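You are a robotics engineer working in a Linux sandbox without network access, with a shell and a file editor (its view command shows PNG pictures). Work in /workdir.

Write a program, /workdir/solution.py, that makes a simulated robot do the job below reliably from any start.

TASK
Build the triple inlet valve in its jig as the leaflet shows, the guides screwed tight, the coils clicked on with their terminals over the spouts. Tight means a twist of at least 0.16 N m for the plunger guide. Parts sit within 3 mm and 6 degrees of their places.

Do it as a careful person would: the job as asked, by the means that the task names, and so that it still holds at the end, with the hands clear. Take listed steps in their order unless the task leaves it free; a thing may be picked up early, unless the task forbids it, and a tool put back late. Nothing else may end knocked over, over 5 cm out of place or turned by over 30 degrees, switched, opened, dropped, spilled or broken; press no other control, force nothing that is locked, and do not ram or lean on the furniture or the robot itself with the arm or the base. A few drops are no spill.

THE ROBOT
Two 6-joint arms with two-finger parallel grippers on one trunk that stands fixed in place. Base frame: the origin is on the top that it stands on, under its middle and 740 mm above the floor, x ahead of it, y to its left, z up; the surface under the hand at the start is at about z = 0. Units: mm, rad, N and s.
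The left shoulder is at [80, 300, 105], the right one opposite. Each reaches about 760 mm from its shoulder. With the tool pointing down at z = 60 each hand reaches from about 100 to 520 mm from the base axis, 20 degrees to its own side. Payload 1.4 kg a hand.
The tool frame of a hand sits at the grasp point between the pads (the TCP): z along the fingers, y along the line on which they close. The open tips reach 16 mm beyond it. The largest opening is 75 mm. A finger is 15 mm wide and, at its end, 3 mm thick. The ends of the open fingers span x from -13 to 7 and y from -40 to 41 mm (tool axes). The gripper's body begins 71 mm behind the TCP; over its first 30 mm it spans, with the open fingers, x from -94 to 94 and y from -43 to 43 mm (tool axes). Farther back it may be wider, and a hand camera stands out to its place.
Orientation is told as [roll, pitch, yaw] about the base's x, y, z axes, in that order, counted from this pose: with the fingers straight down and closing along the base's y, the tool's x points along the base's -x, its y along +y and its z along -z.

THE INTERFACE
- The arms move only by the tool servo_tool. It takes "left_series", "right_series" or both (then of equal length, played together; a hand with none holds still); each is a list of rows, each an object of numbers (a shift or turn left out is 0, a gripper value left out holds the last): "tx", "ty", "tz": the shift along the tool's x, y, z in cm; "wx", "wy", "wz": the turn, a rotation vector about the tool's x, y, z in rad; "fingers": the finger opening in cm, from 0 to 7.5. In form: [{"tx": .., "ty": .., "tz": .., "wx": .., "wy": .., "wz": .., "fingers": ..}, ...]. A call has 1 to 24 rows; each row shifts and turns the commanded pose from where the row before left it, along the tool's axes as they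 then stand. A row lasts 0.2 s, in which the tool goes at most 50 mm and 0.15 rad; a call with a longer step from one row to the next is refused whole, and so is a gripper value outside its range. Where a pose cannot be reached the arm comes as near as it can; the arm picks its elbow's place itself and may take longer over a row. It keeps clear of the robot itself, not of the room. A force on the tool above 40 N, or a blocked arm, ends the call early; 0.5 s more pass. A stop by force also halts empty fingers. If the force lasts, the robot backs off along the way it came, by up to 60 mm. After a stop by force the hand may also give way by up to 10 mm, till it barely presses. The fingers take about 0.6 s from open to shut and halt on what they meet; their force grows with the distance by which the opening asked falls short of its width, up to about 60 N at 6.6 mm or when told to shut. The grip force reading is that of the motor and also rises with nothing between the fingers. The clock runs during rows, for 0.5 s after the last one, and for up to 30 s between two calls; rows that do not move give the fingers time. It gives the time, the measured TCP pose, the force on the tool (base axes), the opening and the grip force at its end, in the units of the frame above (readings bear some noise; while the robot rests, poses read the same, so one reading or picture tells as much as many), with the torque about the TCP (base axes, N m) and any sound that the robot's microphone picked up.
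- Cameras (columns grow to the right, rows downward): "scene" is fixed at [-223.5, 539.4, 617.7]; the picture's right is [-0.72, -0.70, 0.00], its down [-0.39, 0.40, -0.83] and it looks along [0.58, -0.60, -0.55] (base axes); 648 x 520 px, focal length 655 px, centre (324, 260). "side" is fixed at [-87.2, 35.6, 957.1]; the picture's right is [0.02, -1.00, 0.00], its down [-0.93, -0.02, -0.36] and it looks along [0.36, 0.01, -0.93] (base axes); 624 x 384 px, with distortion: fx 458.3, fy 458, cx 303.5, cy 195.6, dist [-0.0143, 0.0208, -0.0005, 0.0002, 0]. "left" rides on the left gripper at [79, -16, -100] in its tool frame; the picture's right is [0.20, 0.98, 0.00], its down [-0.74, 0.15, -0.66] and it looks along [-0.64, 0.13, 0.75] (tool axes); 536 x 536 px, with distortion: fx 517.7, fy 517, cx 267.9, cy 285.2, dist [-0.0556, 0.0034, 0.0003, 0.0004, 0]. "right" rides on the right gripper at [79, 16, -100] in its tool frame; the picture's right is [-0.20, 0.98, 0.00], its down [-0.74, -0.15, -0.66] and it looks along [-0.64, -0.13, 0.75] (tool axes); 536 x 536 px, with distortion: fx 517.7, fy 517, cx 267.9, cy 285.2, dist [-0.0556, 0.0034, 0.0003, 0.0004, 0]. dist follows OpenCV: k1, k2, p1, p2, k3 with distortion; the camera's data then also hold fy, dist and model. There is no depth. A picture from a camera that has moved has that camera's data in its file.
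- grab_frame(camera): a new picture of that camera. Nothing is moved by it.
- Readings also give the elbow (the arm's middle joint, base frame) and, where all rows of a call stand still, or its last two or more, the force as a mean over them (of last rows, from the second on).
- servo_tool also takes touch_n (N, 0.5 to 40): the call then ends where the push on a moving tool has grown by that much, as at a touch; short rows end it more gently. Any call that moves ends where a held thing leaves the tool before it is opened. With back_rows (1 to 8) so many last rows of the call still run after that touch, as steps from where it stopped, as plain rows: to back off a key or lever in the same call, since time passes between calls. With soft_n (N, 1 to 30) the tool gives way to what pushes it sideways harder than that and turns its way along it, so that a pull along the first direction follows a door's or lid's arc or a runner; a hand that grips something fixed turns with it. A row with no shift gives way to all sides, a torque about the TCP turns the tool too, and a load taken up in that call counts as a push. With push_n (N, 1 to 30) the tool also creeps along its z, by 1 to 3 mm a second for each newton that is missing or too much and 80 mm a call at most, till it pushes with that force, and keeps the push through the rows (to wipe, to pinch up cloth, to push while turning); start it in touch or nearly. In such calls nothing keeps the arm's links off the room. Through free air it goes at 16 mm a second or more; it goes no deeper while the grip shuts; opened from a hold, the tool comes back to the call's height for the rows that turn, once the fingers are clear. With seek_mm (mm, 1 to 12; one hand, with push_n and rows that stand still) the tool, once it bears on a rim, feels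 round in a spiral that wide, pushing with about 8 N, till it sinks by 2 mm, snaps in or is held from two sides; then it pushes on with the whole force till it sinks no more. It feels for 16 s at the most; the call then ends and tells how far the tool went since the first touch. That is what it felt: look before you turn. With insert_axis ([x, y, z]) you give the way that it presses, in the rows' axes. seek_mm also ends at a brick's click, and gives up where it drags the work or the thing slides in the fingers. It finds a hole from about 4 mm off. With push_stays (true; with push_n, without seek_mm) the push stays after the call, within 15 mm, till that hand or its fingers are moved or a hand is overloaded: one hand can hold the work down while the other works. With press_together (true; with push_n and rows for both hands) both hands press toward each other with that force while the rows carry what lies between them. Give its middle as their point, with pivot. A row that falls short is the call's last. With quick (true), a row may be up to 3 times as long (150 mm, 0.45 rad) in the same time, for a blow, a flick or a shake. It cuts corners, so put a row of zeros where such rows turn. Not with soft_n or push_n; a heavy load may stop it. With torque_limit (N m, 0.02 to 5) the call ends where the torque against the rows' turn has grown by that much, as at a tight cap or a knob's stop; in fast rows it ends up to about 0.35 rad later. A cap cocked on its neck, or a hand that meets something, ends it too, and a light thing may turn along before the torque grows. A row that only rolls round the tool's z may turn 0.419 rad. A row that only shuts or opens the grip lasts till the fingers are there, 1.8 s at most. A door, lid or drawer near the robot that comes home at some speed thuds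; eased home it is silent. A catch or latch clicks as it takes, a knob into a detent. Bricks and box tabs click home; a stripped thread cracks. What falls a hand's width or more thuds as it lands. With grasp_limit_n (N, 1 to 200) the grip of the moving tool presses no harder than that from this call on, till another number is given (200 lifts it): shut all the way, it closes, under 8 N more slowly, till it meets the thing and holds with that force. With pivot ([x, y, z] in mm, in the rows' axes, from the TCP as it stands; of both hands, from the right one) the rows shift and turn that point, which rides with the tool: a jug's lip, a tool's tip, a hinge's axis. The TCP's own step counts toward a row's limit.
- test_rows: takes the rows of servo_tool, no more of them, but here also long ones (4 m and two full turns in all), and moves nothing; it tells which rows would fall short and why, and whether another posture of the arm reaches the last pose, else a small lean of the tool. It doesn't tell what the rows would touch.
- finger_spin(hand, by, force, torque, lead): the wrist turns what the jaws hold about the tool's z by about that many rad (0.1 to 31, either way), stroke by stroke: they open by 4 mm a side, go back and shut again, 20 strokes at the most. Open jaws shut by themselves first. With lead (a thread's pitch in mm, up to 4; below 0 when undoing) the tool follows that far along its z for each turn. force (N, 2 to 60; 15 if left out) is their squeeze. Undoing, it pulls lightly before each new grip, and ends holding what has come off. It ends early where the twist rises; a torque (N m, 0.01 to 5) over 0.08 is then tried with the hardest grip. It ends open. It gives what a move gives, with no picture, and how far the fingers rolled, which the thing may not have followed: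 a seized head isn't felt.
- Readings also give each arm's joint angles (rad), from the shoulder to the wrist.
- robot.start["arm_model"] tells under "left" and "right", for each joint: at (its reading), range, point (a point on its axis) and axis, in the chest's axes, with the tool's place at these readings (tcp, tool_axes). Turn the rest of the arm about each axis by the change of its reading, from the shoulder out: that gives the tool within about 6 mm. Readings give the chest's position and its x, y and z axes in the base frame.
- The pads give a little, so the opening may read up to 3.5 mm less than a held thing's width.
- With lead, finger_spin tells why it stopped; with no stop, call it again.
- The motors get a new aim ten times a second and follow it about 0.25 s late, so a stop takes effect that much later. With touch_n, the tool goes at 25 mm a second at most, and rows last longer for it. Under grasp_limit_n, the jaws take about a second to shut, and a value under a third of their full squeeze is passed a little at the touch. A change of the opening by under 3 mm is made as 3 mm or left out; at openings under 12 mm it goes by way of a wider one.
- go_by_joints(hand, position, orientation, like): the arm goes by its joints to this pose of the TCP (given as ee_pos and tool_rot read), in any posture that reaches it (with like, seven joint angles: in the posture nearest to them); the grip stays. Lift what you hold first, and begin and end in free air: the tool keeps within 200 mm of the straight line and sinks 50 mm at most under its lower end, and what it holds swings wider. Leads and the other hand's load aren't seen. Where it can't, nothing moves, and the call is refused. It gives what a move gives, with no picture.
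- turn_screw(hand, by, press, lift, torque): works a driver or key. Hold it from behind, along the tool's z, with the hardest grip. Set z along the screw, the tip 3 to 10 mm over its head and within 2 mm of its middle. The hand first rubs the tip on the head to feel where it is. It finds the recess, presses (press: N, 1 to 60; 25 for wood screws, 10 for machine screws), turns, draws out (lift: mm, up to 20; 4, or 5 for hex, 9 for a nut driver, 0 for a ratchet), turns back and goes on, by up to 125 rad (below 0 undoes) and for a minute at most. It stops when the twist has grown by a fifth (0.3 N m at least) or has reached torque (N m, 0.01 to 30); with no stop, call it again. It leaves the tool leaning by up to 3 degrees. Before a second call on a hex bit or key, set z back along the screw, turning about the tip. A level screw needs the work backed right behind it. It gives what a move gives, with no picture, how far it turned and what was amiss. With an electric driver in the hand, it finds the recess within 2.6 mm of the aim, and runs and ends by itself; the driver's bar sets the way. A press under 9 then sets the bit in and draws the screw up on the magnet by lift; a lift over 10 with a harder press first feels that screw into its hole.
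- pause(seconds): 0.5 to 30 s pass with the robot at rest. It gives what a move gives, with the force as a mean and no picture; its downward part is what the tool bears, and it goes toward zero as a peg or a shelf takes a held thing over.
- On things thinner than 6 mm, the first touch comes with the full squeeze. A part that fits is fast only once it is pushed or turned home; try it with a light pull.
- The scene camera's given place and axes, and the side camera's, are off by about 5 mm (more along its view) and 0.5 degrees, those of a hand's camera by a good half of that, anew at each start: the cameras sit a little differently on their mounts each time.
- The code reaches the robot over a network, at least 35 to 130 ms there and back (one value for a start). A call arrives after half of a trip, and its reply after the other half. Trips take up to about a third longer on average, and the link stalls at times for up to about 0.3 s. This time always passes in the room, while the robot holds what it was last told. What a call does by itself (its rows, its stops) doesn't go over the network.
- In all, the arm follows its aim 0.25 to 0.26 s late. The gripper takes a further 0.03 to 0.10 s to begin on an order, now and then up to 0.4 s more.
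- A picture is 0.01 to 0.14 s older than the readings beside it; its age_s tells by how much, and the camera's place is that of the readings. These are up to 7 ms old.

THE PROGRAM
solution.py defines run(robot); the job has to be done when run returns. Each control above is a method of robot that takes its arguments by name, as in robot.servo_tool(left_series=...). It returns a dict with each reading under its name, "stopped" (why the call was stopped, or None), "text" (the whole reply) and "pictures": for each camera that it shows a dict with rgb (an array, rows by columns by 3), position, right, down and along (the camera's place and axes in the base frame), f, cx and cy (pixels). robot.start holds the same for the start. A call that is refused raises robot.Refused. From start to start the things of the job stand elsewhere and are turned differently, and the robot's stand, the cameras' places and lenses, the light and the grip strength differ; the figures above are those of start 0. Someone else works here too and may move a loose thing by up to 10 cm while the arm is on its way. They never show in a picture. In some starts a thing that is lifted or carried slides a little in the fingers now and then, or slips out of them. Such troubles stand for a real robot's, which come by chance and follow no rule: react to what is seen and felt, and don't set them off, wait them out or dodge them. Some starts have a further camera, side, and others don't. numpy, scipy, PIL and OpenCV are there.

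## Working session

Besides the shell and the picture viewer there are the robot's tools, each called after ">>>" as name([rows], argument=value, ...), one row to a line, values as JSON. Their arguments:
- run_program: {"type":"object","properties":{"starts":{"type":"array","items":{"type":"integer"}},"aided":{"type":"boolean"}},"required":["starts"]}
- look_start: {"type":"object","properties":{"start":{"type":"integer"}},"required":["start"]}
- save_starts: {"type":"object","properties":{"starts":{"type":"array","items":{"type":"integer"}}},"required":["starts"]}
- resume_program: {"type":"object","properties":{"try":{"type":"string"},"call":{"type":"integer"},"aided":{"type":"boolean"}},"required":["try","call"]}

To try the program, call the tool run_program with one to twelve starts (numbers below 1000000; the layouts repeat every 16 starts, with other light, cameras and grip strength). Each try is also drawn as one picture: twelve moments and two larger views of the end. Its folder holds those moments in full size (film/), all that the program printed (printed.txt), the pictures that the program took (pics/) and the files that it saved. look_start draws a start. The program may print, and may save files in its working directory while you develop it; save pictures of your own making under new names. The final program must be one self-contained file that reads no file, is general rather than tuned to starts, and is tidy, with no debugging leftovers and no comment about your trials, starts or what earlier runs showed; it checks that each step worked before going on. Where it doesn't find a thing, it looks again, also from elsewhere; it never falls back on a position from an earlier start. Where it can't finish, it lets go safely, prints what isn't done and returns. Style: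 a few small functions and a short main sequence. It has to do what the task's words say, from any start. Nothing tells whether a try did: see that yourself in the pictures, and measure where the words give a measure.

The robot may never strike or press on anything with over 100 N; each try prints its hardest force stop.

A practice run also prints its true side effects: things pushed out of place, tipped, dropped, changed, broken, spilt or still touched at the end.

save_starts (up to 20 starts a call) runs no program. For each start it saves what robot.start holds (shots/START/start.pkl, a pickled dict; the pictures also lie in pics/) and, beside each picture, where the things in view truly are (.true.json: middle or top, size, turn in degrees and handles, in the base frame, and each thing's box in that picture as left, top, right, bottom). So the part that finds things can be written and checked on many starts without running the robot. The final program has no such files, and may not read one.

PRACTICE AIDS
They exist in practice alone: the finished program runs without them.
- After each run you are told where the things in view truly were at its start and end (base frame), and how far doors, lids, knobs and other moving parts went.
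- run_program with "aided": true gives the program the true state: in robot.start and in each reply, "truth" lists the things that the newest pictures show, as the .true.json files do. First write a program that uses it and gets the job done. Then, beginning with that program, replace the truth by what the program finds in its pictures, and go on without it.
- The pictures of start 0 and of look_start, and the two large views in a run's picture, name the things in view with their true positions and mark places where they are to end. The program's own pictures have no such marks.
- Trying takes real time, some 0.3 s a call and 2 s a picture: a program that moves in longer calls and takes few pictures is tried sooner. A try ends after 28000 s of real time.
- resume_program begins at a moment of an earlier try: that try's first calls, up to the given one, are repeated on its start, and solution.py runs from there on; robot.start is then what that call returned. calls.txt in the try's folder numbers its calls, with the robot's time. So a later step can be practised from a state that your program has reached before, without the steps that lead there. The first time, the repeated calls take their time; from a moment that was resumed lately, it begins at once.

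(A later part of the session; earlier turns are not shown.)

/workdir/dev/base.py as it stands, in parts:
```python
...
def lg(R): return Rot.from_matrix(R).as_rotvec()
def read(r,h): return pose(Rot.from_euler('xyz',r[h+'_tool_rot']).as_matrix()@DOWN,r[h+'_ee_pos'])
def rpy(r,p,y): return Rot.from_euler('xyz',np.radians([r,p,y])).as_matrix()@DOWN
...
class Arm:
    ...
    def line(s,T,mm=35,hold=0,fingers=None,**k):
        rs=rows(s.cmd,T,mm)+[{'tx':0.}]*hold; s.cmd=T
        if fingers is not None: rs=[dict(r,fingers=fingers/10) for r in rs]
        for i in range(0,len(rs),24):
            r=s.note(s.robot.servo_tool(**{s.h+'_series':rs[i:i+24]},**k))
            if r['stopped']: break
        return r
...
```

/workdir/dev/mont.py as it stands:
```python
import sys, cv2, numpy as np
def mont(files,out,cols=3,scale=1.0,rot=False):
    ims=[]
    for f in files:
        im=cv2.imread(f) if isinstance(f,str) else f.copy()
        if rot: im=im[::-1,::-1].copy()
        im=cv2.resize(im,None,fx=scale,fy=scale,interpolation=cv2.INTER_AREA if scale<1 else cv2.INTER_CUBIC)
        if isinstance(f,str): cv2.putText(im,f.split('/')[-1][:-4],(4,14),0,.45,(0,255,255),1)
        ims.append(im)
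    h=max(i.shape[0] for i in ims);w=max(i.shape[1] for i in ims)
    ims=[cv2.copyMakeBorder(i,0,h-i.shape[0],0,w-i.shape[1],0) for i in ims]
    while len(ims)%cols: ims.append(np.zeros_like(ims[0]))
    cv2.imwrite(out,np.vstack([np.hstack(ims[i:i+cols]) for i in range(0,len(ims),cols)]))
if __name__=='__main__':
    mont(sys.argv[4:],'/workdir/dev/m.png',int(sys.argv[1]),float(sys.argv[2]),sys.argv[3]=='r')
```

View /workdir/dev/m.png

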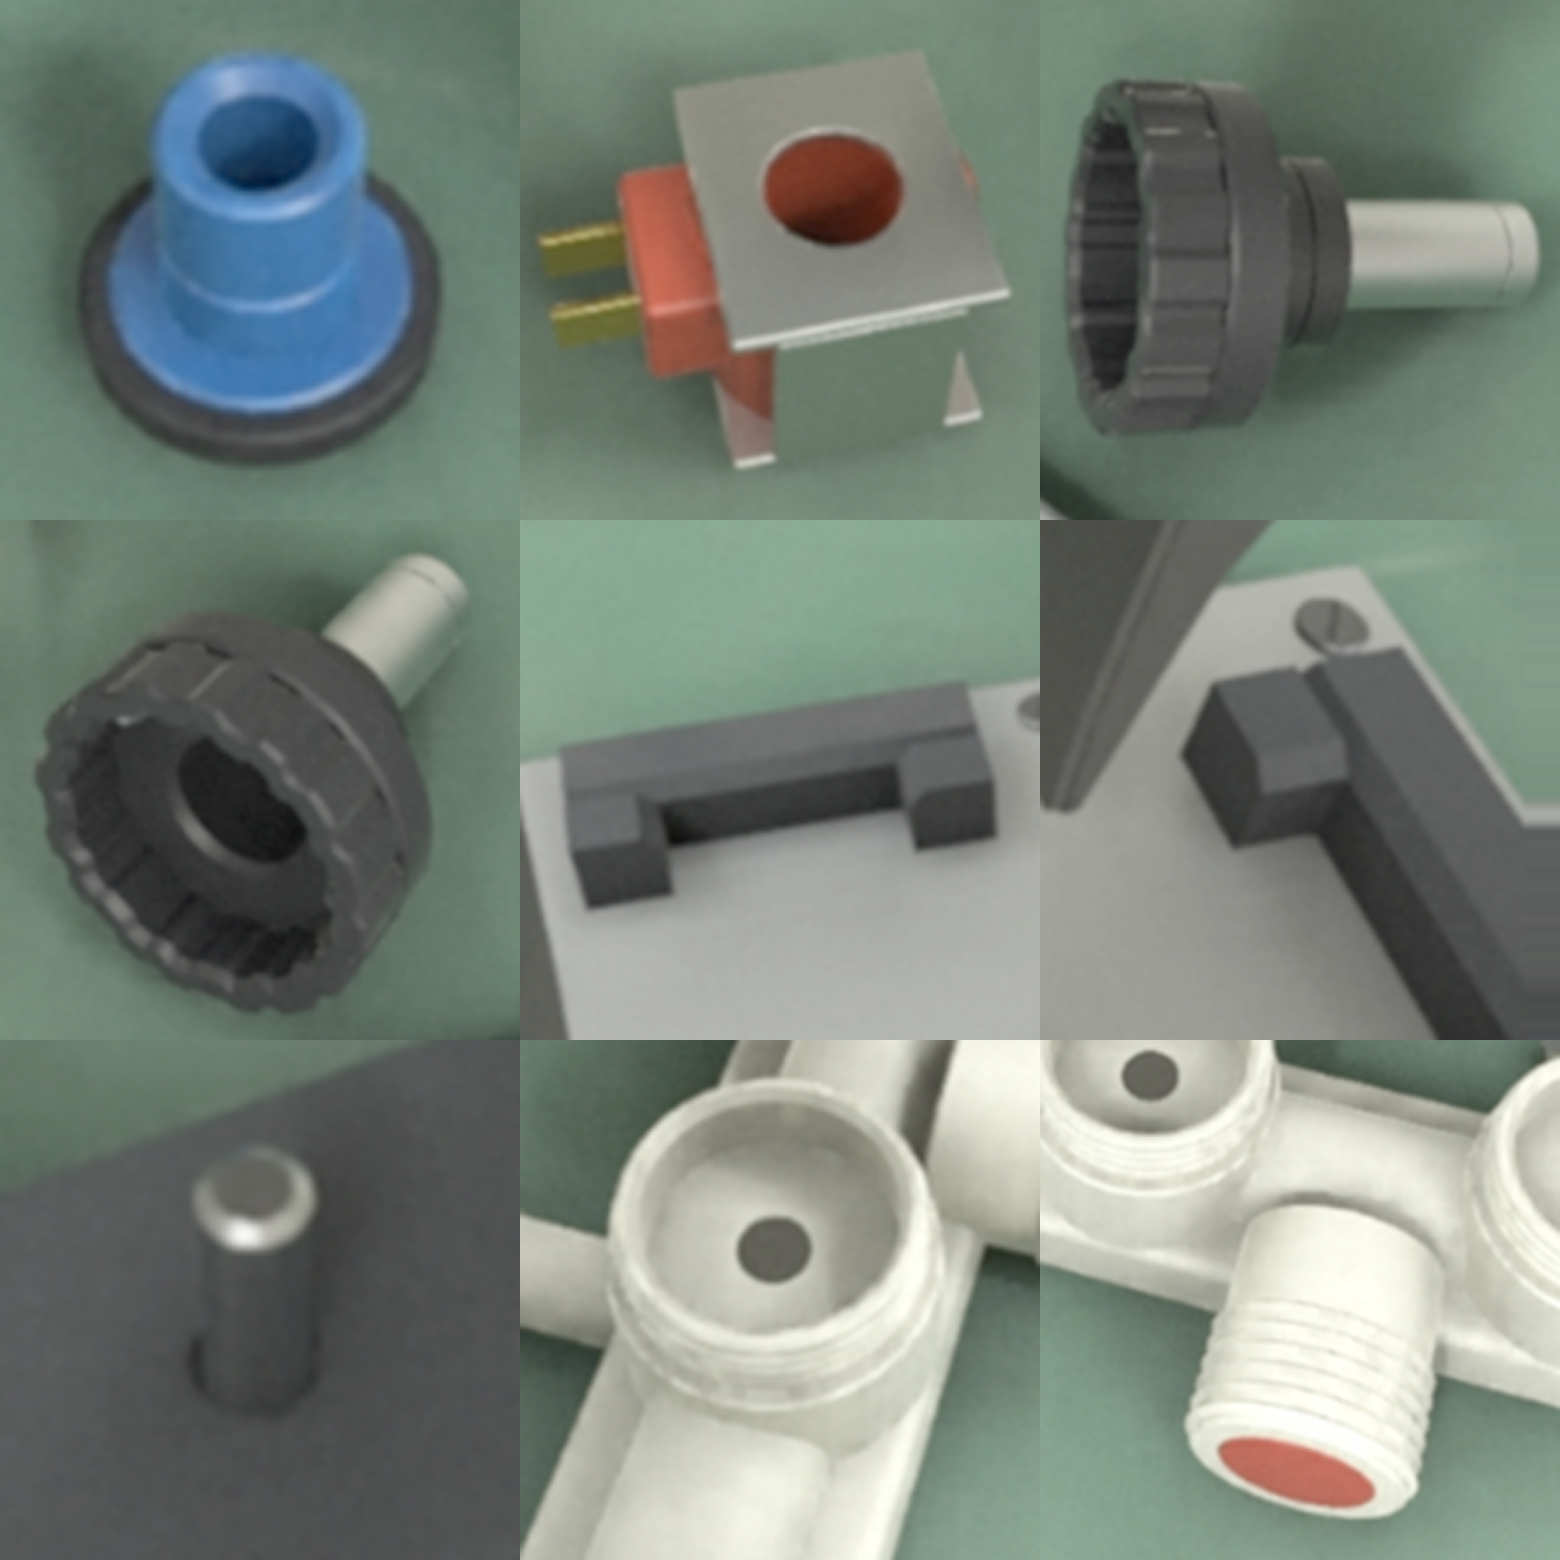

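```bash
cd /workdir; cat > dev/rect.py <<'E'
import sys,pickle,cv2,numpy as np; sys.path.insert(0,'/workdir/dev')
from mont import mont
def rect(p,c,z,half=(60,120),s=4):
    xs=np.arange(half[0],-half[0],-1/s)+c[0]; ys=np.arange(half[1],-half[1],-1/s)+c[1]
    X,Y=np.meshgrid(xs,ys,indexing='ij'); P=np.stack([X,Y,X*0+z],-1)-p['position']
    R=np.array([p['right'],p['down'],p['along']]); C=P@R.T
    u=C[...,:2]/C[...,2:]; r2=(u**2).sum(-1,keepdims=True); d=p.get('dist',[0,0]); u=u*(1+d[0]*r2+d[1]*r2**2)
    m=(u*[p['f'],p.get('fy',p['f'])]+[p['cx'],p['cy']]).astype(np.float32)
    im=cv2.remap(np.ascontiguousarray(p['rgb'][:,:,::-1]),m,None,cv2.INTER_CUBIC)
    for i in range(0,2*half[0],10):
        cv2.line(im,(0,i*s),(8,i*s),(0,255,255)); cv2.putText(im,str(half[0]-i),(10,i*s+4),0,.35,(0,255,255))
        for j in range(0,2*half[1],10): cv2.circle(im,(j*s,i*s),1,(255,0,255))
    for j in range(0,2*half[1],20): cv2.putText(im,str(half[1]-j),(j*s-8,12),0,.35,(0,255,255))
    return im
if __name__=='__main__':
    S=lambda i:pickle.load(open(f'shots/{i}/start.pkl','rb'))['pictures']
    L=pickle.load(open('runs/004_start0/log.pkl','rb'))
    mont([rect(S(9)['scene'],(310,-30),8,(70,110),3),rect(S(2)['scene'],(260,20),8,(70,110),3),rect(L[3]['pic'],(260,-80),8,(70,110),3),rect(L[1]['pic'],(260,-80),8,(70,110),3),rect(L[29]['pic'],(411,148),34,(70,110),3),rect(L[29]['pic'],(411,148),12,(70,110),3)],'dev/m.png',2)
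E
python3 dev/rect.py
```

```text
(no output)
```

View /workdir/dev/m.png

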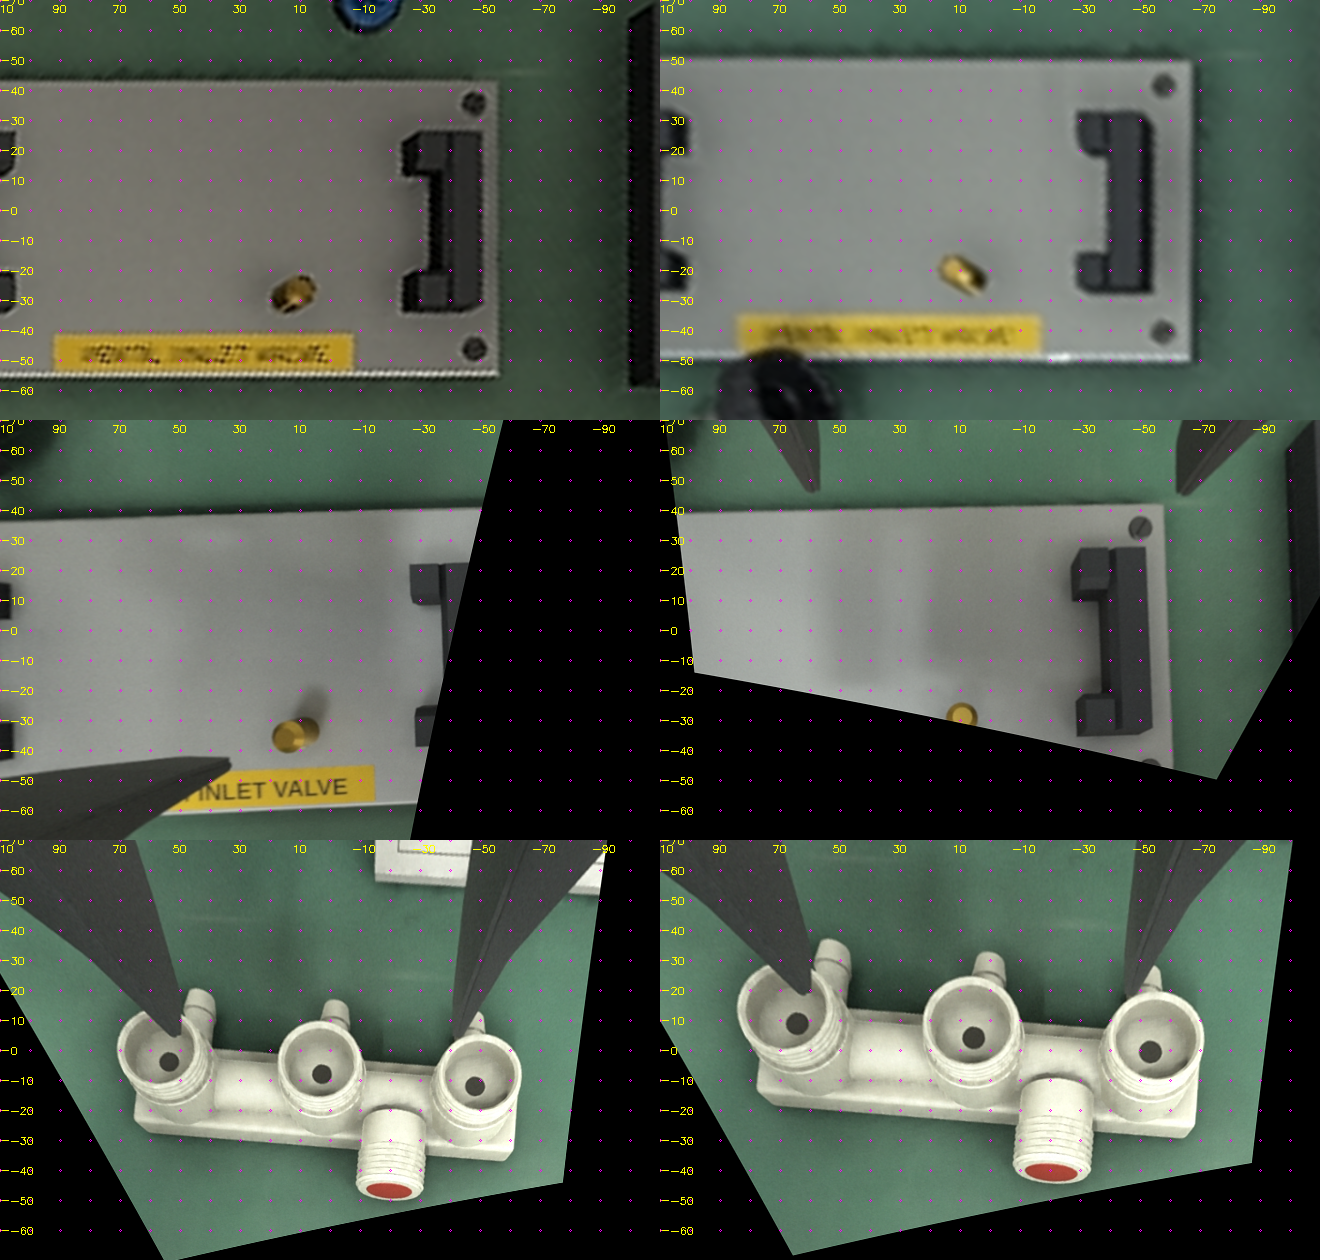

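```bash
mkdir -p /workdir/src; cd /workdir; cat > src/a_geom.py <<'E'
import itertools

import cv2
import numpy as np
from scipy.spatial import ConvexHull
from scipy.spatial.transform import Rotation

# ---------------------------------------------------------------- poses (4 x 4, mm)

X, Y, Z = np.eye(3)
DEG = np.pi / 180
DOWN = np.diag([-1.0, 1.0, -1.0, 1.0])


def pose(axes=np.eye(3), at=(0, 0, 0)):
    T = np.eye(4)
    T[:3, :3], T[:3, 3] = axes, at
    return T


def shift(x=0.0, y=0.0, z=0.0):
    return pose(at=(x, y, z))


def turn(vector):
    return pose(cv2.Rodrigues(np.array(vector, float))[0])


def inv(T):
    return pose(T[:3, :3].T, -T[:3, :3].T @ T[:3, 3])


def apply(T, points):
    return np.asarray(points, float) @ T[:3, :3].T + T[:3, 3]


def step(six):
    """The pose of a shift and a rotation vector."""
    return shift(*six[:3]) @ turn(six[3:])


def as_step(T):
    return np.r_[T[:3, 3], Rotation.from_matrix(T[:3, :3]).as_rotvec()]


def unit(v):
    return v / (np.linalg.norm(v, axis=-1, keepdims=True) + 1e-12)


def spread(*sigmas):
    """Covariance of a pose from three sigmas in mm and three in degrees."""
    return np.diag(np.square(np.r_[sigmas[:3], np.radians(sigmas[3:])]))


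def adjoint(T):
    """Carries a small step from the frame T into its parent frame."""
    R = T[:3, :3]
    return np.block([[R, np.cross(T[:3, 3], R.T).T], [np.zeros((3, 3)), R]])

E
cat > src/b_solid.py <<'E'

# ---------------------------------------------------------------- solids

def along_line(a, b, gap):
    n = max(1, int(np.linalg.norm(b - a) / gap + 0.51))
    return a + np.outer((np.arange(n) + 0.5) / n, b - a), np.tile(unit(b - a), (n, 1))


class Block:
    """The convex hull of some corners."""

    def __init__(self, corners):
        self.corners = np.array(corners, float)
        hull = ConvexHull(self.corners)
        self.planes = hull.equations
        self.lines = [sorted(set(hull.simplices[i]) & set(hull.simplices[j]))
                      for i, near in enumerate(hull.neighbors) for j in near
                      if i < j and self.planes[i, :3] @ self.planes[j, :3] < 0.99]

    def edges(self, eye, gap):
        return [along_line(*self.corners[ends], gap) for ends in sorted(self.lines)]

    def hides(self, points, rays):
        depth = points @ self.planes[:, :3].T + self.planes[:, 3] + 0.1
        rate = rays @ self.planes[:, :3].T + 1e-9
        cut = -depth / rate
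        enter = np.where(rate < 0, cut, 0).max(1).clip(0)
        return enter < np.where(rate > 0, cut, 1e3).min(1)


class Lathe:
    """A turned solid from its (radius, height) outline; `rings` lists the corners that show."""

    def __init__(self, outline, rings=None):
        self.outline = np.array(outline, float)
        self.rings = [i for i in (range(len(outline)) if rings is None else rings) if outline[i][0] > 0]
        radius, (low, high) = self.outline[:, 0].max(), np.sort(self.outline[:, 1])[[0, -1]]
        self.corners = np.array([(radius * np.cos(a), radius * np.sin(a), z)
                                 for a in np.arange(8) * np.pi / 4 for z in (low, high)])
        self.origin = np.array([-radius - 1, low - 1])
        cut = np.zeros((int((high - low + 2) * 10), int((radius + 1) * 20)), np.uint8)
        for side in (1, -1):
            cv2.fillPoly(cut, [np.int32((self.outline * (side, 1) - self.origin) * 10 + 0.5)], 1)
        self.cut = cv2.erode(cut, np.ones((5, 5), np.uint8))

    def edges(self, eye, gap):
        found = []
        for r, z in self.outline[self.rings]:
            a = np.linspace(0, 2 * np.pi, max(8, int(6.283 * r / gap)), endpoint=False)
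            found.append((np.c_[r * np.cos(a), r * np.sin(a), 0 * a + z], np.c_[-np.sin(a), np.cos(a), 0 * a]))
        for (r, z), (r2, z2) in zip(self.outline, self.outline[1:]):
            cosine = (r + (r - r2) / (z2 - z) * (z - eye[2])) / np.hypot(*eye[:2]) if z2 > z + 1 else 2
            for a in np.arctan2(eye[1], eye[0]) + np.arccos(cosine) * np.array([1, -1]) if abs(cosine) < 1 else ():
                out = np.array([np.cos(a), np.sin(a), 0])
                found.append(along_line(r * out + z * Z, r2 * out + z2 * Z, gap))
        return found

    def hides(self, points, rays):
        middle = self.corners.mean(0)
        size = np.linalg.norm(self.corners[0] - middle)
        ahead = np.sum((middle - points) * rays, 1)
        near = (np.linalg.norm(points + ahead[:, None] * rays - middle, axis=1) < size) & (ahead > -size)
        hidden = np.zeros(len(points), bool)
        if near.any():
            t = np.linspace((ahead[near] - size).clip(0.2), ahead[near] + size, 40, axis=1)
            P = points[near, None] + t[..., None] * rays[near, None]
            cell = np.float32((np.dstack([np.hypot(P[..., 0], P[..., 1]), P[..., 2]]) - self.origin) * 10)
            hidden[near] = cv2.remap(self.cut, cell, None, cv2.INTER_NEAREST).any(1)
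        return hidden


def box(xs, ys, zs):
    return Block(list(itertools.product(xs, ys, zs)))


def rod(radius, low, high, rings=None):
    return Lathe([(0, low), (radius, low), (radius, high), (0, high)], rings)


def model(*solids):
    """A model is a list of (solid, pose)."""
    return [(solid, np.eye(4)) for solid in solids]


def placed(T, parts):
    return [(solid, T @ at) for solid, at in parts]


def visible_edges(parts, eye, gap, screens=()):
    """Points on the edges of a model that are seen from `eye`, and the edges' directions there."""
    points, ways = [], []
    for solid, at in parts:
        for P, way in solid.edges(apply(inv(at), eye), gap):
            points.append(apply(at, P))
            ways.append(way @ at[:3, :3].T)
    points, ways = np.vstack(points), np.vstack(ways)
    shown = np.arange(len(points))
    for solid, at in [*parts, *screens]:
        P = points[shown]
        shown = shown[~solid.hides(apply(inv(at), P), unit(eye - P) @ at[:3, :3])]
    return points, ways, shown

E
cat > src/c_view.py <<'E'

# ---------------------------------------------------------------- pictures and model fitting

class View:
    """A picture without its distortion, and its camera's pose."""

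    def __init__(self, picture):
        self.K = np.array([[picture["f"], 0, picture["cx"]],
                           [0, picture.get("fy", picture["f"]), picture["cy"]], [0, 0, 1.0]])
        self.rgb = cv2.undistort(np.float32(picture["rgb"]), self.K, np.array(picture.get("dist", np.zeros(5))))
        axes = np.c_[picture["right"], picture["down"], picture["along"]]
        self.pose = pose(Rotation.from_matrix(axes).as_matrix(), picture["position"])
        smooth = cv2.GaussianBlur(self.rgb, (0, 0), 0.7)
        level = cv2.GaussianBlur(self.rgb.mean(2), (0, 0), 2.5)[..., None] + 40
        self.slopes = [cv2.Sobel(smooth, cv2.CV_32F, *d, scale=1 / 8) / level for d in ((1, 0), (0, 1))]
        self.screened = np.zeros(self.rgb.shape[:2], np.uint8)

    def project(self, points):
        """Pixels of points in the camera's frame."""
        return (points / points[..., 2:].clip(1))[..., :2] * np.diag(self.K)[:2] + self.K[:2, 2]

    def shows(self, pixels, margin=4):
        size = np.array(self.rgb.shape[1::-1])
        column, row = np.int32(pixels.clip(0, size - 1)).T
        return ((pixels > margin) & (pixels < size - margin)).all(-1) & (self.screened[row, column] == 0).T

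    def contrast(self, pixels, normals):
        """How much of an edge lies at the pixels, across the normals."""
        gx, gy = (cv2.remap(g, np.float32(pixels), None, cv2.INTER_LINEAR) for g in self.slopes)
        nx, ny = normals[:, 0, None, None], normals[:, 1, None, None]
        return np.sqrt(np.sum((gx * nx + gy * ny) ** 2 - (gy * nx - gx * ny) ** 2, 2).clip(0))

    def edge_peaks(self, pixels, normals, reach):
        """Offsets and strengths (0 to 1) of the edges met along each normal."""
        offsets = np.arange(-reach - 1, reach + 2.0)
        g = self.contrast(pixels[:, None] + offsets[:, None] * normals[:, None], normals)
        before, here, after = g[:, :-2], g[:, 1:-1], g[:, 2:]
        peak = (here > before) & (here >= after)
        fine = np.where(peak, (before - after) / (2 * (before + after - 2 * here) - 1e-9), 0)
        return offsets[1:-1] + fine, peak * here ** 2 / (here ** 2 + 0.04 ** 2)

    def outline(self, parts, T, screens=(), gap=5.0):
        """Edge points of a model at T (camera frame): points, pixels, normals, d(offset)/d(step)."""
        eye = inv(T)[:3, 3]
        points, ways, shown = visible_edges(parts, eye, gap * np.linalg.norm(eye) / self.K[0, 0],
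                                            placed(inv(T), screens))
        shown = shown[self.shows(self.project(apply(T, points[shown])))]
        return (points[shown], *self.linearise(points[shown], ways[shown], T))

    def linearise(self, points, ways, T):
        P = apply(T, points)
        pixels = self.project(P)
        way = unit(self.project(P + 0.01 * ways @ T[:3, :3].T) - pixels)
        normals = way[:, ::-1] * (1, -1)
        pull = np.c_[normals, -np.sum(normals * P[:, :2], 1) / P[:, 2]] * self.K[0, 0] / P[:, 2:] @ T[:3, :3]
        return pixels, normals, np.c_[pull, np.cross(points, pull)]


def match(offsets, strengths, expected, width):
    """For each edge point the offset that it is drawn to, and how strongly."""
    w = strengths * np.exp(-0.5 * ((offsets - expected[:, None]) / width) ** 2)
    total = w.sum(1)
    return np.sum(w * offsets, 1) / (total + 1e-9), total / (total + 0.3)


def refine(view, parts, start, prior, cov, screens=(), widths=(4, 2, 1, 1)):
    """Fits a model's pose (camera frame) to the edges. Returns pose, covariance and score."""
    T, known = start, np.linalg.inv(cov)
    info, score = known, 0.0
    for width in widths:
        _, pixels, normals, J = view.outline(parts, T, screens)
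        if len(pixels) < 12:
            return T, cov, 0.0
        offsets, strengths = view.edge_peaks(pixels, normals, int(3 * width + 2))
        off, delta = as_step(inv(prior) @ T), np.zeros(6)
        for _ in range(8):
            target, weight = match(offsets, strengths, J @ delta, width)
            A = J.T * weight / (2.0 * width) ** 2
            info = A @ J + known
            delta = np.linalg.solve(info, A @ target - known @ off)
        T = T @ step(delta)
        score = np.mean((strengths * np.exp(-0.5 * (offsets - (J @ delta)[:, None]) ** 2)).max(1))
    return T, np.linalg.inv(info), score


def slide(view, parts, T, reach, screens=()):
    """Slides a model's outline over the picture by up to `reach` pixels. Returns score and pose."""
    _, pixels, normals, _ = view.outline(parts, T, screens, gap=8.0)
    if len(pixels) < 12:
        return 0.0, T
    if not hasattr(view, "maps"):
        gx, gy = view.slopes
        view.maps = []
        for a in np.arange(12) * np.pi / 12:
            g = np.sum((gx * np.cos(a) + gy * np.sin(a)) ** 2 - 3 * (gy * np.cos(a) - gx * np.sin(a)) ** 2, 2).clip(0)
            g = cv2.dilate(np.float32(g / (g + 0.04 ** 2) * (view.screened == 0)), np.ones((3, 3)))
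            view.maps.append(np.pad(cv2.GaussianBlur(g, (0, 0), 1.3), 300))
    bins = np.round(np.arctan2(normals[:, 1], normals[:, 0]) * 12 / np.pi).astype(int) % 12
    reach = int(min(reach, 280))
    votes = sum(view.maps[b][v - reach:v + reach + 1:2, u - reach:u + reach + 1:2]
                for b, (u, v) in zip(bins, np.int32(pixels + 300.5))) / len(pixels)
    dv, du = 2 * np.array(np.unravel_index(votes.argmax(), votes.shape)) - reach
    centre = pixels.mean(0)
    rays = unit(np.c_[[centre, centre + (du, dv)], [1, 1]] @ np.linalg.inv(view.K).T)
    return votes.max(), turn(np.cross(*rays)) @ T

E
cat > dev/lib.py <<'E'
import pickle,glob,sys,json,time
for _f in sorted(glob.glob('/workdir/src/[a-c]_*.py')): exec(compile(open(_f).read(),_f,'exec'))
sys.path.insert(0,'/workdir/dev')
from mont import mont
np.set_printoptions(suppress=True,precision=2,linewidth=170)
def draw(view,parts,T,screens=(),zoom=2,crop=True,size=530,label=''):
    P,px,n,J=view.outline(parts,T,screens,gap=3)
    im=np.uint8(255*(view.rgb[:,:,::-1]/255).clip(0,1)**.7)
    if crop and len(px):
        lo,hi=px.min(0)-15,px.max(0)+15; c=(lo+hi)/2; w=max(hi-lo)
    else: c=np.array(im.shape[1::-1])/2; w=max(im.shape)
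    s=size/w; M=np.array([[-s,0,size/2+s*c[0]],[0,-s,size/2+s*c[1]]])
    im=cv2.warpAffine(im,M,(size,size),flags=cv2.INTER_CUBIC)
    for p in px@M[:,:2].T+M[:,2]: cv2.circle(im,tuple(np.int32(p*16)),14,(255,0,255),-1,cv2.LINE_AA,4)
    cv2.putText(im,label,(4,16),0,.55,(0,255,255),1)
    return im
def tool(r,h): return pose(Rotation.from_euler('xyz',r[h+'_tool_rot']).as_matrix(),r[h+'_ee_pos'])@DOWN
def bundle(build,params,items,free,rounds=(3,2,1.5,1,1,1,1),sig=2.0):
    """items: dict(view,T,prior,cov,screens)"""
    p0=dict(params)
    for width in rounds:
        parts=build(params); alts=[build({**params,k:params[k]+1e-4}) for k in free]
        n=len(free); H=np.eye(n)/sig**2; g=np.array([(p0[k]-params[k]) for k in free])/sig**2; keep=[]; sc=[]
        for it in items:
            v,T=it['view'],it['T']; eye=inv(T)[:3,3]; gap=4*np.linalg.norm(eye)/v.K[0,0]
            P,W,sh=visible_edges(parts,eye,gap,placed(inv(T),it.get('screens',())))
            sh=sh[v.shows(v.project(apply(T,P[sh])))]
            px,nr,J=v.linearise(P[sh],W[sh],T)
            S=[]
            for a in alts:
                Q=np.vstack([apply(at,E[0]) for s,at in a for E in s.edges(apply(inv(at),eye),gap)])
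                d=np.sum((Q[sh]-P[sh])*J[:,:3],1)/1e-4 if Q.shape==P.shape else np.zeros(len(sh))
                S.append(np.where(abs(d)<50,d,0))
            S=np.array(S).T
            o,s=v.edge_peaks(px,nr,int(3*width+2)); t,w=match(o,s,np.zeros(len(px)),width)
            it['score']=np.mean((s*np.exp(-.5*o**2)).max(1)); sc.append(it['score'])
            w=w/(2*width)**2; known=np.linalg.inv(it['cov']); off=as_step(inv(it['prior'])@T)
            A=(J.T*w)@J+known; B=(J.T*w)@S; a=(J.T*w)@t-known@off; Ai=np.linalg.inv(A)
            H+=(S.T*w)@S-B.T@Ai@B; g+=(S.T*w)@t-B.T@Ai@a; keep.append((Ai,B,a))
        d=np.linalg.solve(H,g)
        for k,x in zip(free,d): params[k]+=x
        for it,(Ai,B,a) in zip(items,keep): it['T']=it['T']@step(Ai@(a-B@d))
    sd=np.sqrt(np.diag(np.linalg.inv(H)))
    print('score',np.mean(sc).round(3),' '.join(f'{k}={params[k]:.2f}({s:.2f})' for k,s in zip(free,sd)))
    return params
def finger_mask(view):
    g=view.rgb; m=(g.max(2)<115)&(g[...,1]-g[...,0]<14)
    return m
E
cat > dev/shapes.py <<'E'
from lib import *
JIG=dict(w=50.,l=100.,h=8.,sx=41.,sy=91.,sr=4.,c0=76.,c1=87.,cw=30.,ch=10.,b0=65.,bx=18.,k=3.,kz=3.,px=-24.,py=-26.,pr=4.5,ph=14.,l0=-48.,l1=-36.,ly=50.,
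  rx=15.,ry=-165.,rw=17.,rl=60.,rh=20.)
def jig(p):
    globals().update({'_'+k:v for k,v in p.items()}); top=_h+_ch
    m=model(box((-_w,_w),(-_l,_l),(0,_h)),box((_l0,_l1),(-_ly,_ly),(_h-1,_h+.05)))
    for s in (1,-1):
        m+=model(Block([(x,s*y,z) for x in(-_cw,_cw) for y,z in((_c0,_h),(_c1,_h),(_c1,top),(_c0+_k,top),(_c0,top-_kz))]))
        for t in (1,-1):
            m+=model(Block([(t*x,s*y,z) for y in(_b0,_c0) for x,z in((_bx,_h),(_cw,_h),(_cw,top),(_bx+_k,top),(_bx,top-_kz))]))
            m+=placed(shift(t*_sx,s*_sy,_h),model(rod(_sr,-1,.2)))
    return m+placed(shift(_px,_py,_h),model(rod(_pr,0,_ph)))
E
cat > dev/fitjig.py <<'E'
from shapes import *
L=pickle.load(open('runs/004_start0/log.pkl','rb'))
parts=jig(JIG); items=[]; W=shift(250,-50,0)
poly={'right':[[(0,536),(0,385),(85,290),(130,222),(143,222),(158,255),(175,485),(265,480),(290,536)],[(536,536),(468,536),(412,220),(412,172),(430,172),(470,220),(536,268)]],
'left':[[(0,536),(0,295),(75,238),(126,180),(142,182),(138,230),(80,536)],[(536,536),(265,536),(292,488),(372,488),(390,260),(403,230),(420,232),(465,297),(536,385)]]}
for i in [1,2,3,4,5,6,7,8,9,10,11,12,13,14,36,37]:
    v=View(L[i]['pic'])
    for p in poly[L[i]['h']]: cv2.fillPoly(v.screened,[np.int32(p)],1)
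    v.screened=cv2.dilate(v.screened,np.ones((11,11)))
    T0=inv(v.pose)@W
    best=max((slide(v,parts,T0@shift(0,0,z)@turn(Z*a*DEG),70) for a in (-4,-2,0,2,4) for z in (-6,0,6)),key=lambda x:x[0])
    cov=spread(15,15,10,4,4,4)
    T,c,s=refine(v,parts,best[1],T0,cov,widths=(5,4,3,2,2))
    items.append(dict(view=v,T=T,prior=T0,cov=cov,i=i))
free=[k for k in JIG if k[0]!='r' and k!='w']
p=bundle(jig,dict(JIG),items,free,rounds=(4,3,3,3,2,2,2,1.5,1.5,1,1,1,1,1))
for it in items:
    e=L[it['i']]; Tr=tool(e['r'],e['h']); Tt=W@inv(it['T'])@inv(it['view'].pose)@Tr
    print(it['i'],round(it['score'],2),Tt[:3,3]-Tr[:3,3],as_step(Tt@inv(Tr))[3:]/DEG, np.array(e['r'][e['h']+'_joint angles']))
mont([draw(it['view'],jig(p),it['T'],label=str(it['i']),crop=False) for it in items[::3]],'dev/m.png')
pickle.dump(p,open('dev/jigp.pkl','wb'))
E
time python3 dev/fitjig.py
```

```text
score 0.845 l=100.26(0.12) h=7.23(1.41) sx=41.48(0.09) sy=91.85(0.13) sr=4.10(0.06) c0=76.55(0.10) c1=88.55(0.12) cw=29.00(0.05) ch=12.03(0.09) b0=67.47(0.10) bx=16.98(0.04) k=2.45(0.04) kz=2.72(0.11) px=-24.16(0.06) py=-27.88(0.11) pr=4.97(0.04) ph=11.69(0.22) l0=-48.42(0.07) l1=-36.32(0.06) ly=50.53(0.15)
1 0.81 [-3.7  -7.01  1.91] [-1.59 -0.51 -2.05] [0.71 0.24 0.   1.67 1.22 1.56 0.71]
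2 0.86 [-3.3  -7.03  1.99] [-1.5  -1.25 -2.15] [0.8  0.28 0.   1.64 1.22 1.56 0.03]
3 0.86 [-2.03 -6.56  1.92] [-1.55 -1.08 -2.17] [ 0.89  0.27  0.    1.67  1.21  1.57 -0.66]
4 0.82 [-1.95 -6.98  1.37] [-1.28 -0.74 -2.25] [ 0.94  0.18  0.    1.78  1.2   1.57 -1.31]
5 0.86 [-3.26 -5.56  2.17] [-1.46 -1.09 -1.74] [ 0.9   0.24  0.    1.69  1.2   1.57 -0.68]
6 0.87 [-4.21 -5.92  2.04] [-1.54 -1.29 -1.72] [0.81 0.29 0.   1.63 1.22 1.57 0.01]
7 0.82 [-4.55 -5.93  1.68] [-1.69 -0.78 -1.72] [0.72 0.27 0.   1.67 1.21 1.57 0.7 ]
8 0.88 [-5.03 -5.53  0.98] [-1.9  -0.25 -1.75] [0.67 0.16 0.   1.79 1.19 1.57 1.36]
9 0.82 [-3.55 -7.22  1.94] [-1.68 -0.82 -2.22] [0.71 0.24 0.   1.7  1.2  1.57 0.72]
10 0.81 [-3.37 -7.35  2.02] [-1.68 -0.7  -2.16] [0.71 0.26 0.   1.77 1.1  1.57 0.72]
11 0.84 [-3.28 -7.32  1.6 ] [-1.79 -0.98 -2.02] [0.79 0.37 0.   1.69 1.09 1.57 0.79]
12 0.79 [-4.97 -6.66  1.53] [-1.57 -0.71 -1.82] [0.62 0.2  0.   1.91 1.04 1.57 0.62]
13 0.86 [-3.17 -6.65  2.66] [-1.46 -0.53 -2.05] [0.67 0.29 0.   1.47 1.37 1.57 0.67]
14 0.92 [-7.08 -7.69  2.09] [-0.49 -0.94 -1.96] [ 0.85 -0.    0.    1.85  1.    1.89  0.8 ]
36 0.85 [-12.21 -11.56  -1.7 ] [-0.24 -3.07  2.29] [0.99 0.78 0.   0.87 1.48 1.56 0.98]
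37 0.86 [-8.95 -1.76 -0.86] [-0.5  -1.99  2.83] [ 1.15  0.77  0.    0.92  1.46  1.57 -1.1 ]
real	0m25.765s
user	0m23.910s
sys	0m1.612s
```

View /workdir/dev/m.png

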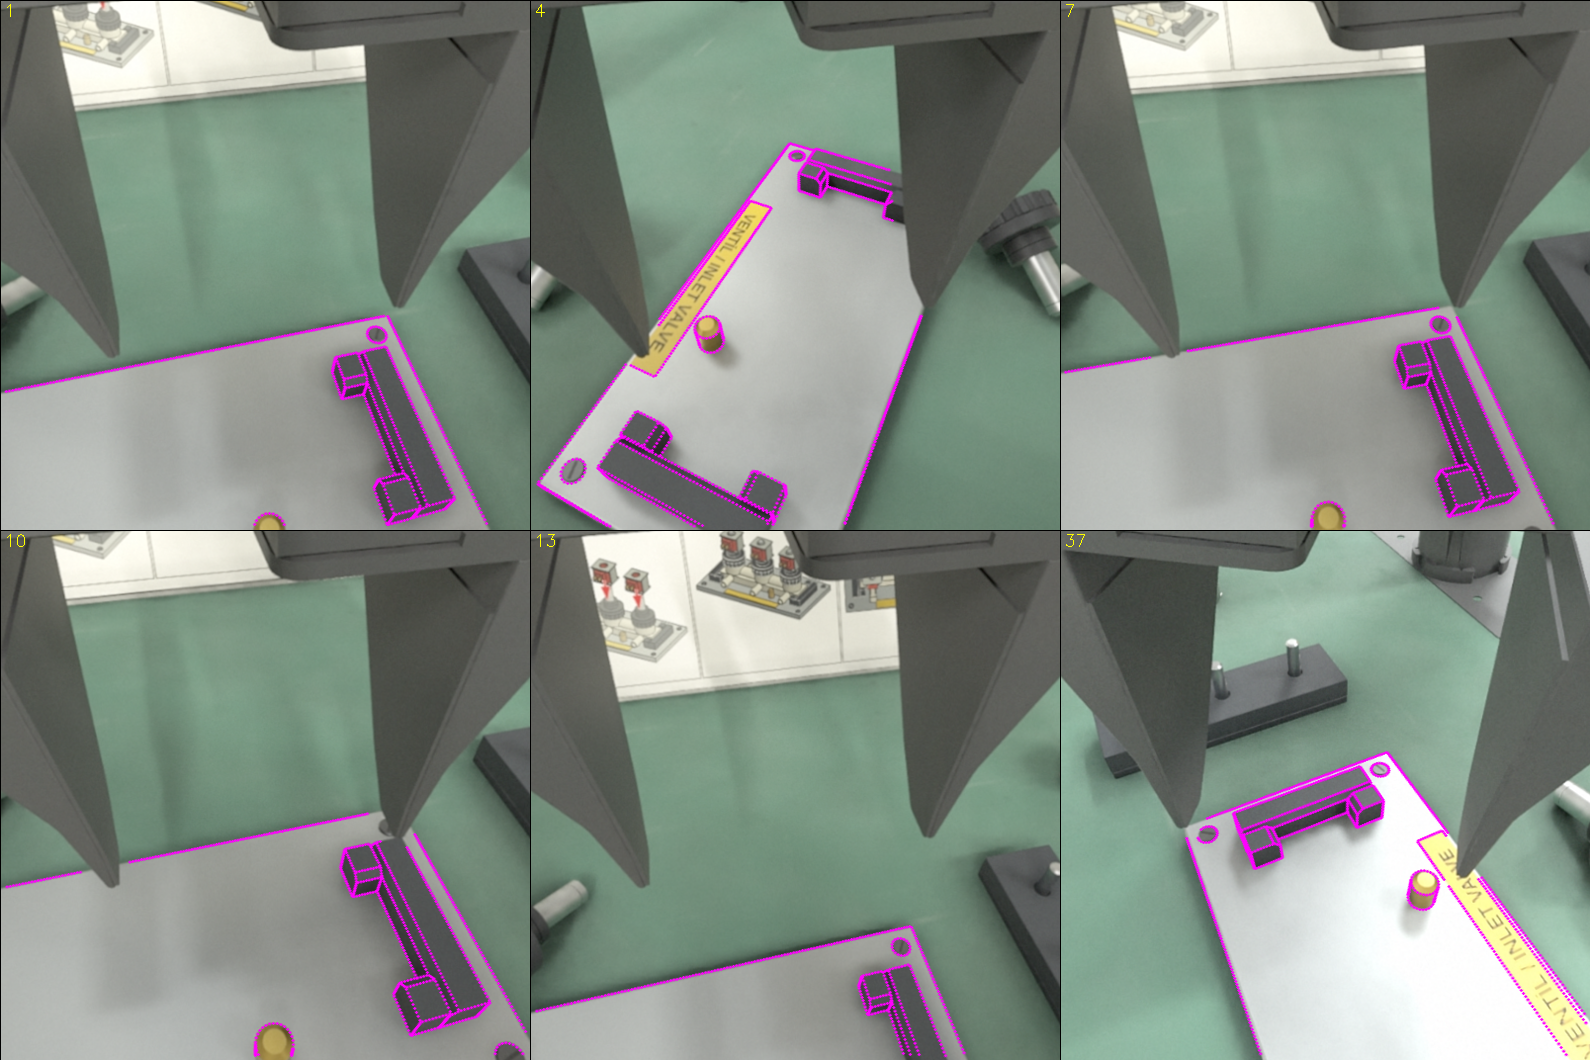

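```bash
cd /workdir; cat >> dev/shapes.py <<'E'
POLY={'right':[[(0,536),(0,385),(85,290),(130,222),(143,222),(158,255),(175,485),(265,480),(290,536)],[(536,536),(468,536),(412,220),(412,172),(430,172),(470,220),(536,268)]],
'left':[[(0,536),(0,295),(75,238),(126,180),(142,182),(138,230),(80,536)],[(536,536),(265,536),(292,488),(372,488),(390,260),(403,230),(420,232),(465,297),(536,385)]]}
def openview(e):
    v=View(e['pic'])
    for p in POLY[e['h']]: cv2.fillPoly(v.screened,[np.int32(p)],1)
    v.screened=cv2.dilate(v.screened,np.ones((11,11))); return v
def G(p): globals().update({'_'+k:v for k,v in p.items()})
SIDE=turn(Y*90*DEG)
BODY=dict(w=16.,l=75.,h=10.,pitch=54.,ro=15.,ri=12.,top=34.,floor=26.,dot=3.,rn=14.5,zt=25.,sz=13.,sr=5.,s0=28.,s1=36.,sb=6.,se=4.5,iy=27.,iz=17.,ir=12.,i0=10.,i1=39.,it=13.,im=24.,red=9.,mr=10.,mz=12.)
def body(p):
    G(p); m=model(box((-_w,_w),(-_l,_l),(0,_h)))
    for y in (-_pitch,0,_pitch):
        m+=placed(shift(0,y,0),model(Lathe([(0,_h),(_rn,_h),(_rn,_zt),(_ro,_zt),(_ro,_top-1.5),(_ro-1.5,_top),(_ri,_top),(_ri,_floor),(0,_floor)],[6]),rod(_dot,_floor-1,_floor+.1,[2])))
        m+=placed(shift(0,y,_sz)@inv(SIDE),model(Lathe([(0,14),(_sr,14),(_sr,_s0),(_sb,_s0),(_se,_s1),(0,_s1)],[3,4])))
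    m+=placed(shift(0,_iy,_iz)@SIDE,model(Lathe([(0,_i0),(_ir,_i0),(_ir,_im),(_it,_im),(_it,_i1),(0,_i1)],[1,4]),rod(_red,_i1-1,_i1+.1,[2])))
    return m+placed(shift(0,0,_mz)@turn(X*90*DEG),model(Lathe([(0,-54),(_mr,-54),(_mr,54),(0,54)],[])))
DIA=dict(r=11.,h=3.,f=9.,fh=4.5,b=6.,top=19.,ri=3.3,zi=16.5,rf=5.,z0=.5)
def dia(p):
    G(p); return model(Lathe([(0,_z0),(_r,_z0),(_r,_h),(_f,_h),(_f,_fh),(_b,_fh),(_b,_top),(_rf,_top),(_ri,_zi),(_ri,8),(0,8)],[1,2,4,6,8]))
COIL=dict(a=13.,b=13.,t=1.2,h=24.,hole=6.,r=12.,sw=10.,so=14.2,k=20.,kw=7.5,k0=7.,k1=17.,ty=3.5,t1=27.,tz0=9.,tz1=15.)
def coil(p):
    G(p)
    m=model(box((-_a,_a),(-_b,_b),(0,_t)),box((-_a,_a),(-_b,_b),(_h-_t,_h)),rod(_hole,_h-1,_h+.05,[2]),rod(_r,_t,_h-_t,[1]),box((-_k,-10),(-_kw,_kw),(_k0,_k1)))
    for s in (1,-1): m+=model(box((-_sw,_sw),(s*_b,s*_so),(0,_h-_t)),box((-_t1,-_k),(s*_ty-.4,s*_ty+.4),(_tz0,_tz1)))
    return m
GUIDE=dict(r=18.3,k=11.,r2=17.8,h=16.,n=10.,nh=25.,t=5.5,top=51.,ri=15.5,zi=10.,gz=47.,hole=7.)
def guide(p):
    G(p); return model(Lathe([(0,25),(_hole,25),(_hole,_zi),(_ri,_zi),(_ri,0),(_r,0),(_r,_k),(_r2,_k),(_r2,_h),(_n,_h),(_n,_nh),(_t,_nh),(_t,_gz),(_t,_top-.8),(_t-.8,_top),(0,_top)],[2,4,5,8,10,11,14]))
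RACK=dict(w=17.,l=62.,h=18.,r=3.,top=35.,hole=3.7)
def rack(p):
    G(p); m=model(box((-_l,_l),(-_w,_w),(0,_h)))
    for x in (-40,0,40): m+=placed(shift(x),model(Lathe([(0,5),(_r,5),(_r,_top-.8),(_r-.8,_top),(0,_top)],[2]),rod(_hole,_h-1,_h+.05,[2])))
    return m
def acquire(L,i,parts,W,cov,reach=70,yaws=(-4,0,4),zs=(-6,0,6),pre=np.eye(4)):
    v=openview(L[i]); T0=inv(v.pose)@W
    best=max((slide(v,parts,T0@inv(pre)@shift(0,0,z)@turn(Z*a*DEG)@pre,reach) for a in yaws for z in zs),key=lambda x:x[0])
    T,c,s=refine(v,parts,best[1],T0,cov,widths=(4,3,2,2))
    return dict(view=v,T=T,prior=T0,cov=cov,i=i)
E
cat > dev/fit2.py <<'E'
from shapes import *
L=pickle.load(open('runs/004_start0/log.pkl','rb'))
ims=[]
def do(build,P,items,fixed,show,rounds=(3,3,2,2,2,1.5,1.5,1,1,1,1)):
    p=bundle(build,dict(P),items,[k for k in P if k not in fixed],rounds=rounds)
    for it in items: print(it['i'],round(it['score'],2),as_step(inv(it['prior'])@it['T'])*[1,1,1,57,57,57])
    ims.extend(draw(items[k]['view'],build(p),items[k]['T'],label=str(items[k]['i'])) for k in show); return p
W=shift(411,148,0)@turn(Z*178*DEG)@shift(-1.5)
do(body,BODY,[acquire(L,i,body(BODY),W,spread(15,15,10,4,4,4)) for i in range(29,36)],['l','top'],[0,2,3])
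W=shift(306,261,0)
do(dia,DIA,[acquire(L,i,dia(DIA),W,spread(15,15,3,2,2,.1),yaws=[0]) for i in (26,27,28)],['r','top'],[1])
W=shift(253,-328,0)@turn(Z*(144+90)*DEG)@shift(7)
do(coil,COIL,[acquire(L,i,coil(COIL),W,spread(15,15,2,2,2,4)) for i in (17,18,19)],['h'],[1,2])
pre=shift(0,0,14)@turn(X*109*DEG)@shift(0,0,-25.5)
for y in [-43+90]:
    W=shift(343,16,0)@turn(Z*y*DEG)@pre
    do(guide,GUIDE,[acquire(L,i,guide(GUIDE),W,spread(15,15,15,4,4,.1),pre=pre,yaws=range(-20,21,5)) for i in (21,22,23,24)],['top'],[0,3])
W=shift(265,-215,0)
do(rack,RACK,[acquire(L,i,rack(RACK),W,spread(15,15,10,4,4,4)) for i in (0,15,16,37)],['top'],[2])
mont(ims,'dev/m.png')
E
time python3 dev/fit2.py
```

```text
score 0.719 w=15.91(0.04) h=10.54(0.12) pitch=54.83(0.08) ro=14.34(0.06) ri=11.83(0.03) floor=26.87(0.14) dot=3.43(0.05) rn=14.83(0.07) zt=25.00(2.00) sz=7.48(0.17) sr=5.43(0.07) s0=30.78(0.13) s1=38.38(0.15) sb=6.16(0.08) se=4.90(0.10) iy=27.36(0.08) iz=14.94(0.18) ir=12.29(0.08) i0=9.18(0.11) i1=36.39(0.08) it=12.59(0.08) im=23.99(2.00) red=9.04(0.15) mr=8.95(0.08) mz=13.30(0.23)
29 0.74 [ 4.09 -3.92 -3.38  0.17 -0.75 -2.7 ]
30 0.75 [ 1.53 -1.81 -3.55  0.2  -0.67 -2.9 ]
31 0.63 [ 1.43  0.56 -3.76  0.2  -1.12 -2.98]
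32 0.63 [ 2.91  2.52 -4.01  0.11 -1.58 -3.01]
33 0.75 [ 1.1  -3.86 -3.65  0.14 -0.82 -2.48]
34 0.73 [ 6.42 -3.33 -2.7   0.77 -1.42 -2.51]
35 0.8 [ 6.01 -3.38 -3.19  0.31 -1.   -2.95]
score 0.835 h=3.33(0.46) f=9.06(0.09) fh=4.48(0.43) b=5.84(0.07) ri=3.33(0.11) zi=18.31(0.30) rf=5.00(2.00) z0=1.66(0.51)
26 0.83 [-1.94  2.19  0.52  0.13  0.62  0.  ]
27 0.81 [-0.79  2.35 -0.72  0.34  0.65  0.  ]
28 0.86 [-4.9   1.91  2.49  0.14  1.1   0.  ]
score 0.623 a=12.34(0.11) b=14.16(0.11) t=0.44(0.17) hole=6.24(0.09) r=13.08(0.14) sw=8.40(0.10) so=14.23(0.12) k=18.82(0.17) kw=7.90(0.15) k0=9.27(0.60) k1=20.28(0.27) ty=3.99(0.09) t1=26.89(0.25) tz0=11.78(0.42) tz1=17.28(0.28)
17 0.67 [-2.44 -3.02  0.28  0.87  1.79  1.59]
18 0.62 [-3.08 -1.21 -1.75  0.76  2.05  1.8 ]
19 0.58 [-3.07 -0.72 -0.58  0.01  0.55  1.59]
score 0.605 r=18.65(0.09) k=10.99(2.00) r2=18.52(0.10) h=14.37(0.09) n=10.28(0.10) nh=24.78(0.10) t=6.19(0.06) ri=15.99(0.13) zi=9.13(0.27) gz=47.00(2.00) hole=7.51(0.18)
21 0.58 [ 2.93 -5.51 -4.01  1.45  1.23  0.  ]
22 0.62 [ 1.89 -6.42 -7.52  3.19  2.58  0.  ]
23 0.66 [ 2.72 -8.18 -8.91  2.24  1.75 -0.  ]
24 0.56 [ 3.45 -4.96 -3.21  0.96  1.42  0.  ]
score 0.737 w=17.80(0.07) l=62.32(0.16) h=15.65(0.18) r=3.13(0.05) hole=4.03(0.09)
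0 0.81 [ 1.16  6.71 -3.79  1.07 -0.24  2.07]
15 0.52 [-0.69  6.11 -1.85  1.05 -0.26  2.1 ]
16 0.74 [-2.07  7.29 -2.03  2.17  0.37  2.11]
37 0.89 [-5.36  2.34  0.75 -0.2   2.31 -2.89]
real	0m13.490s
user	0m12.921s
sys	0m0.722s
```

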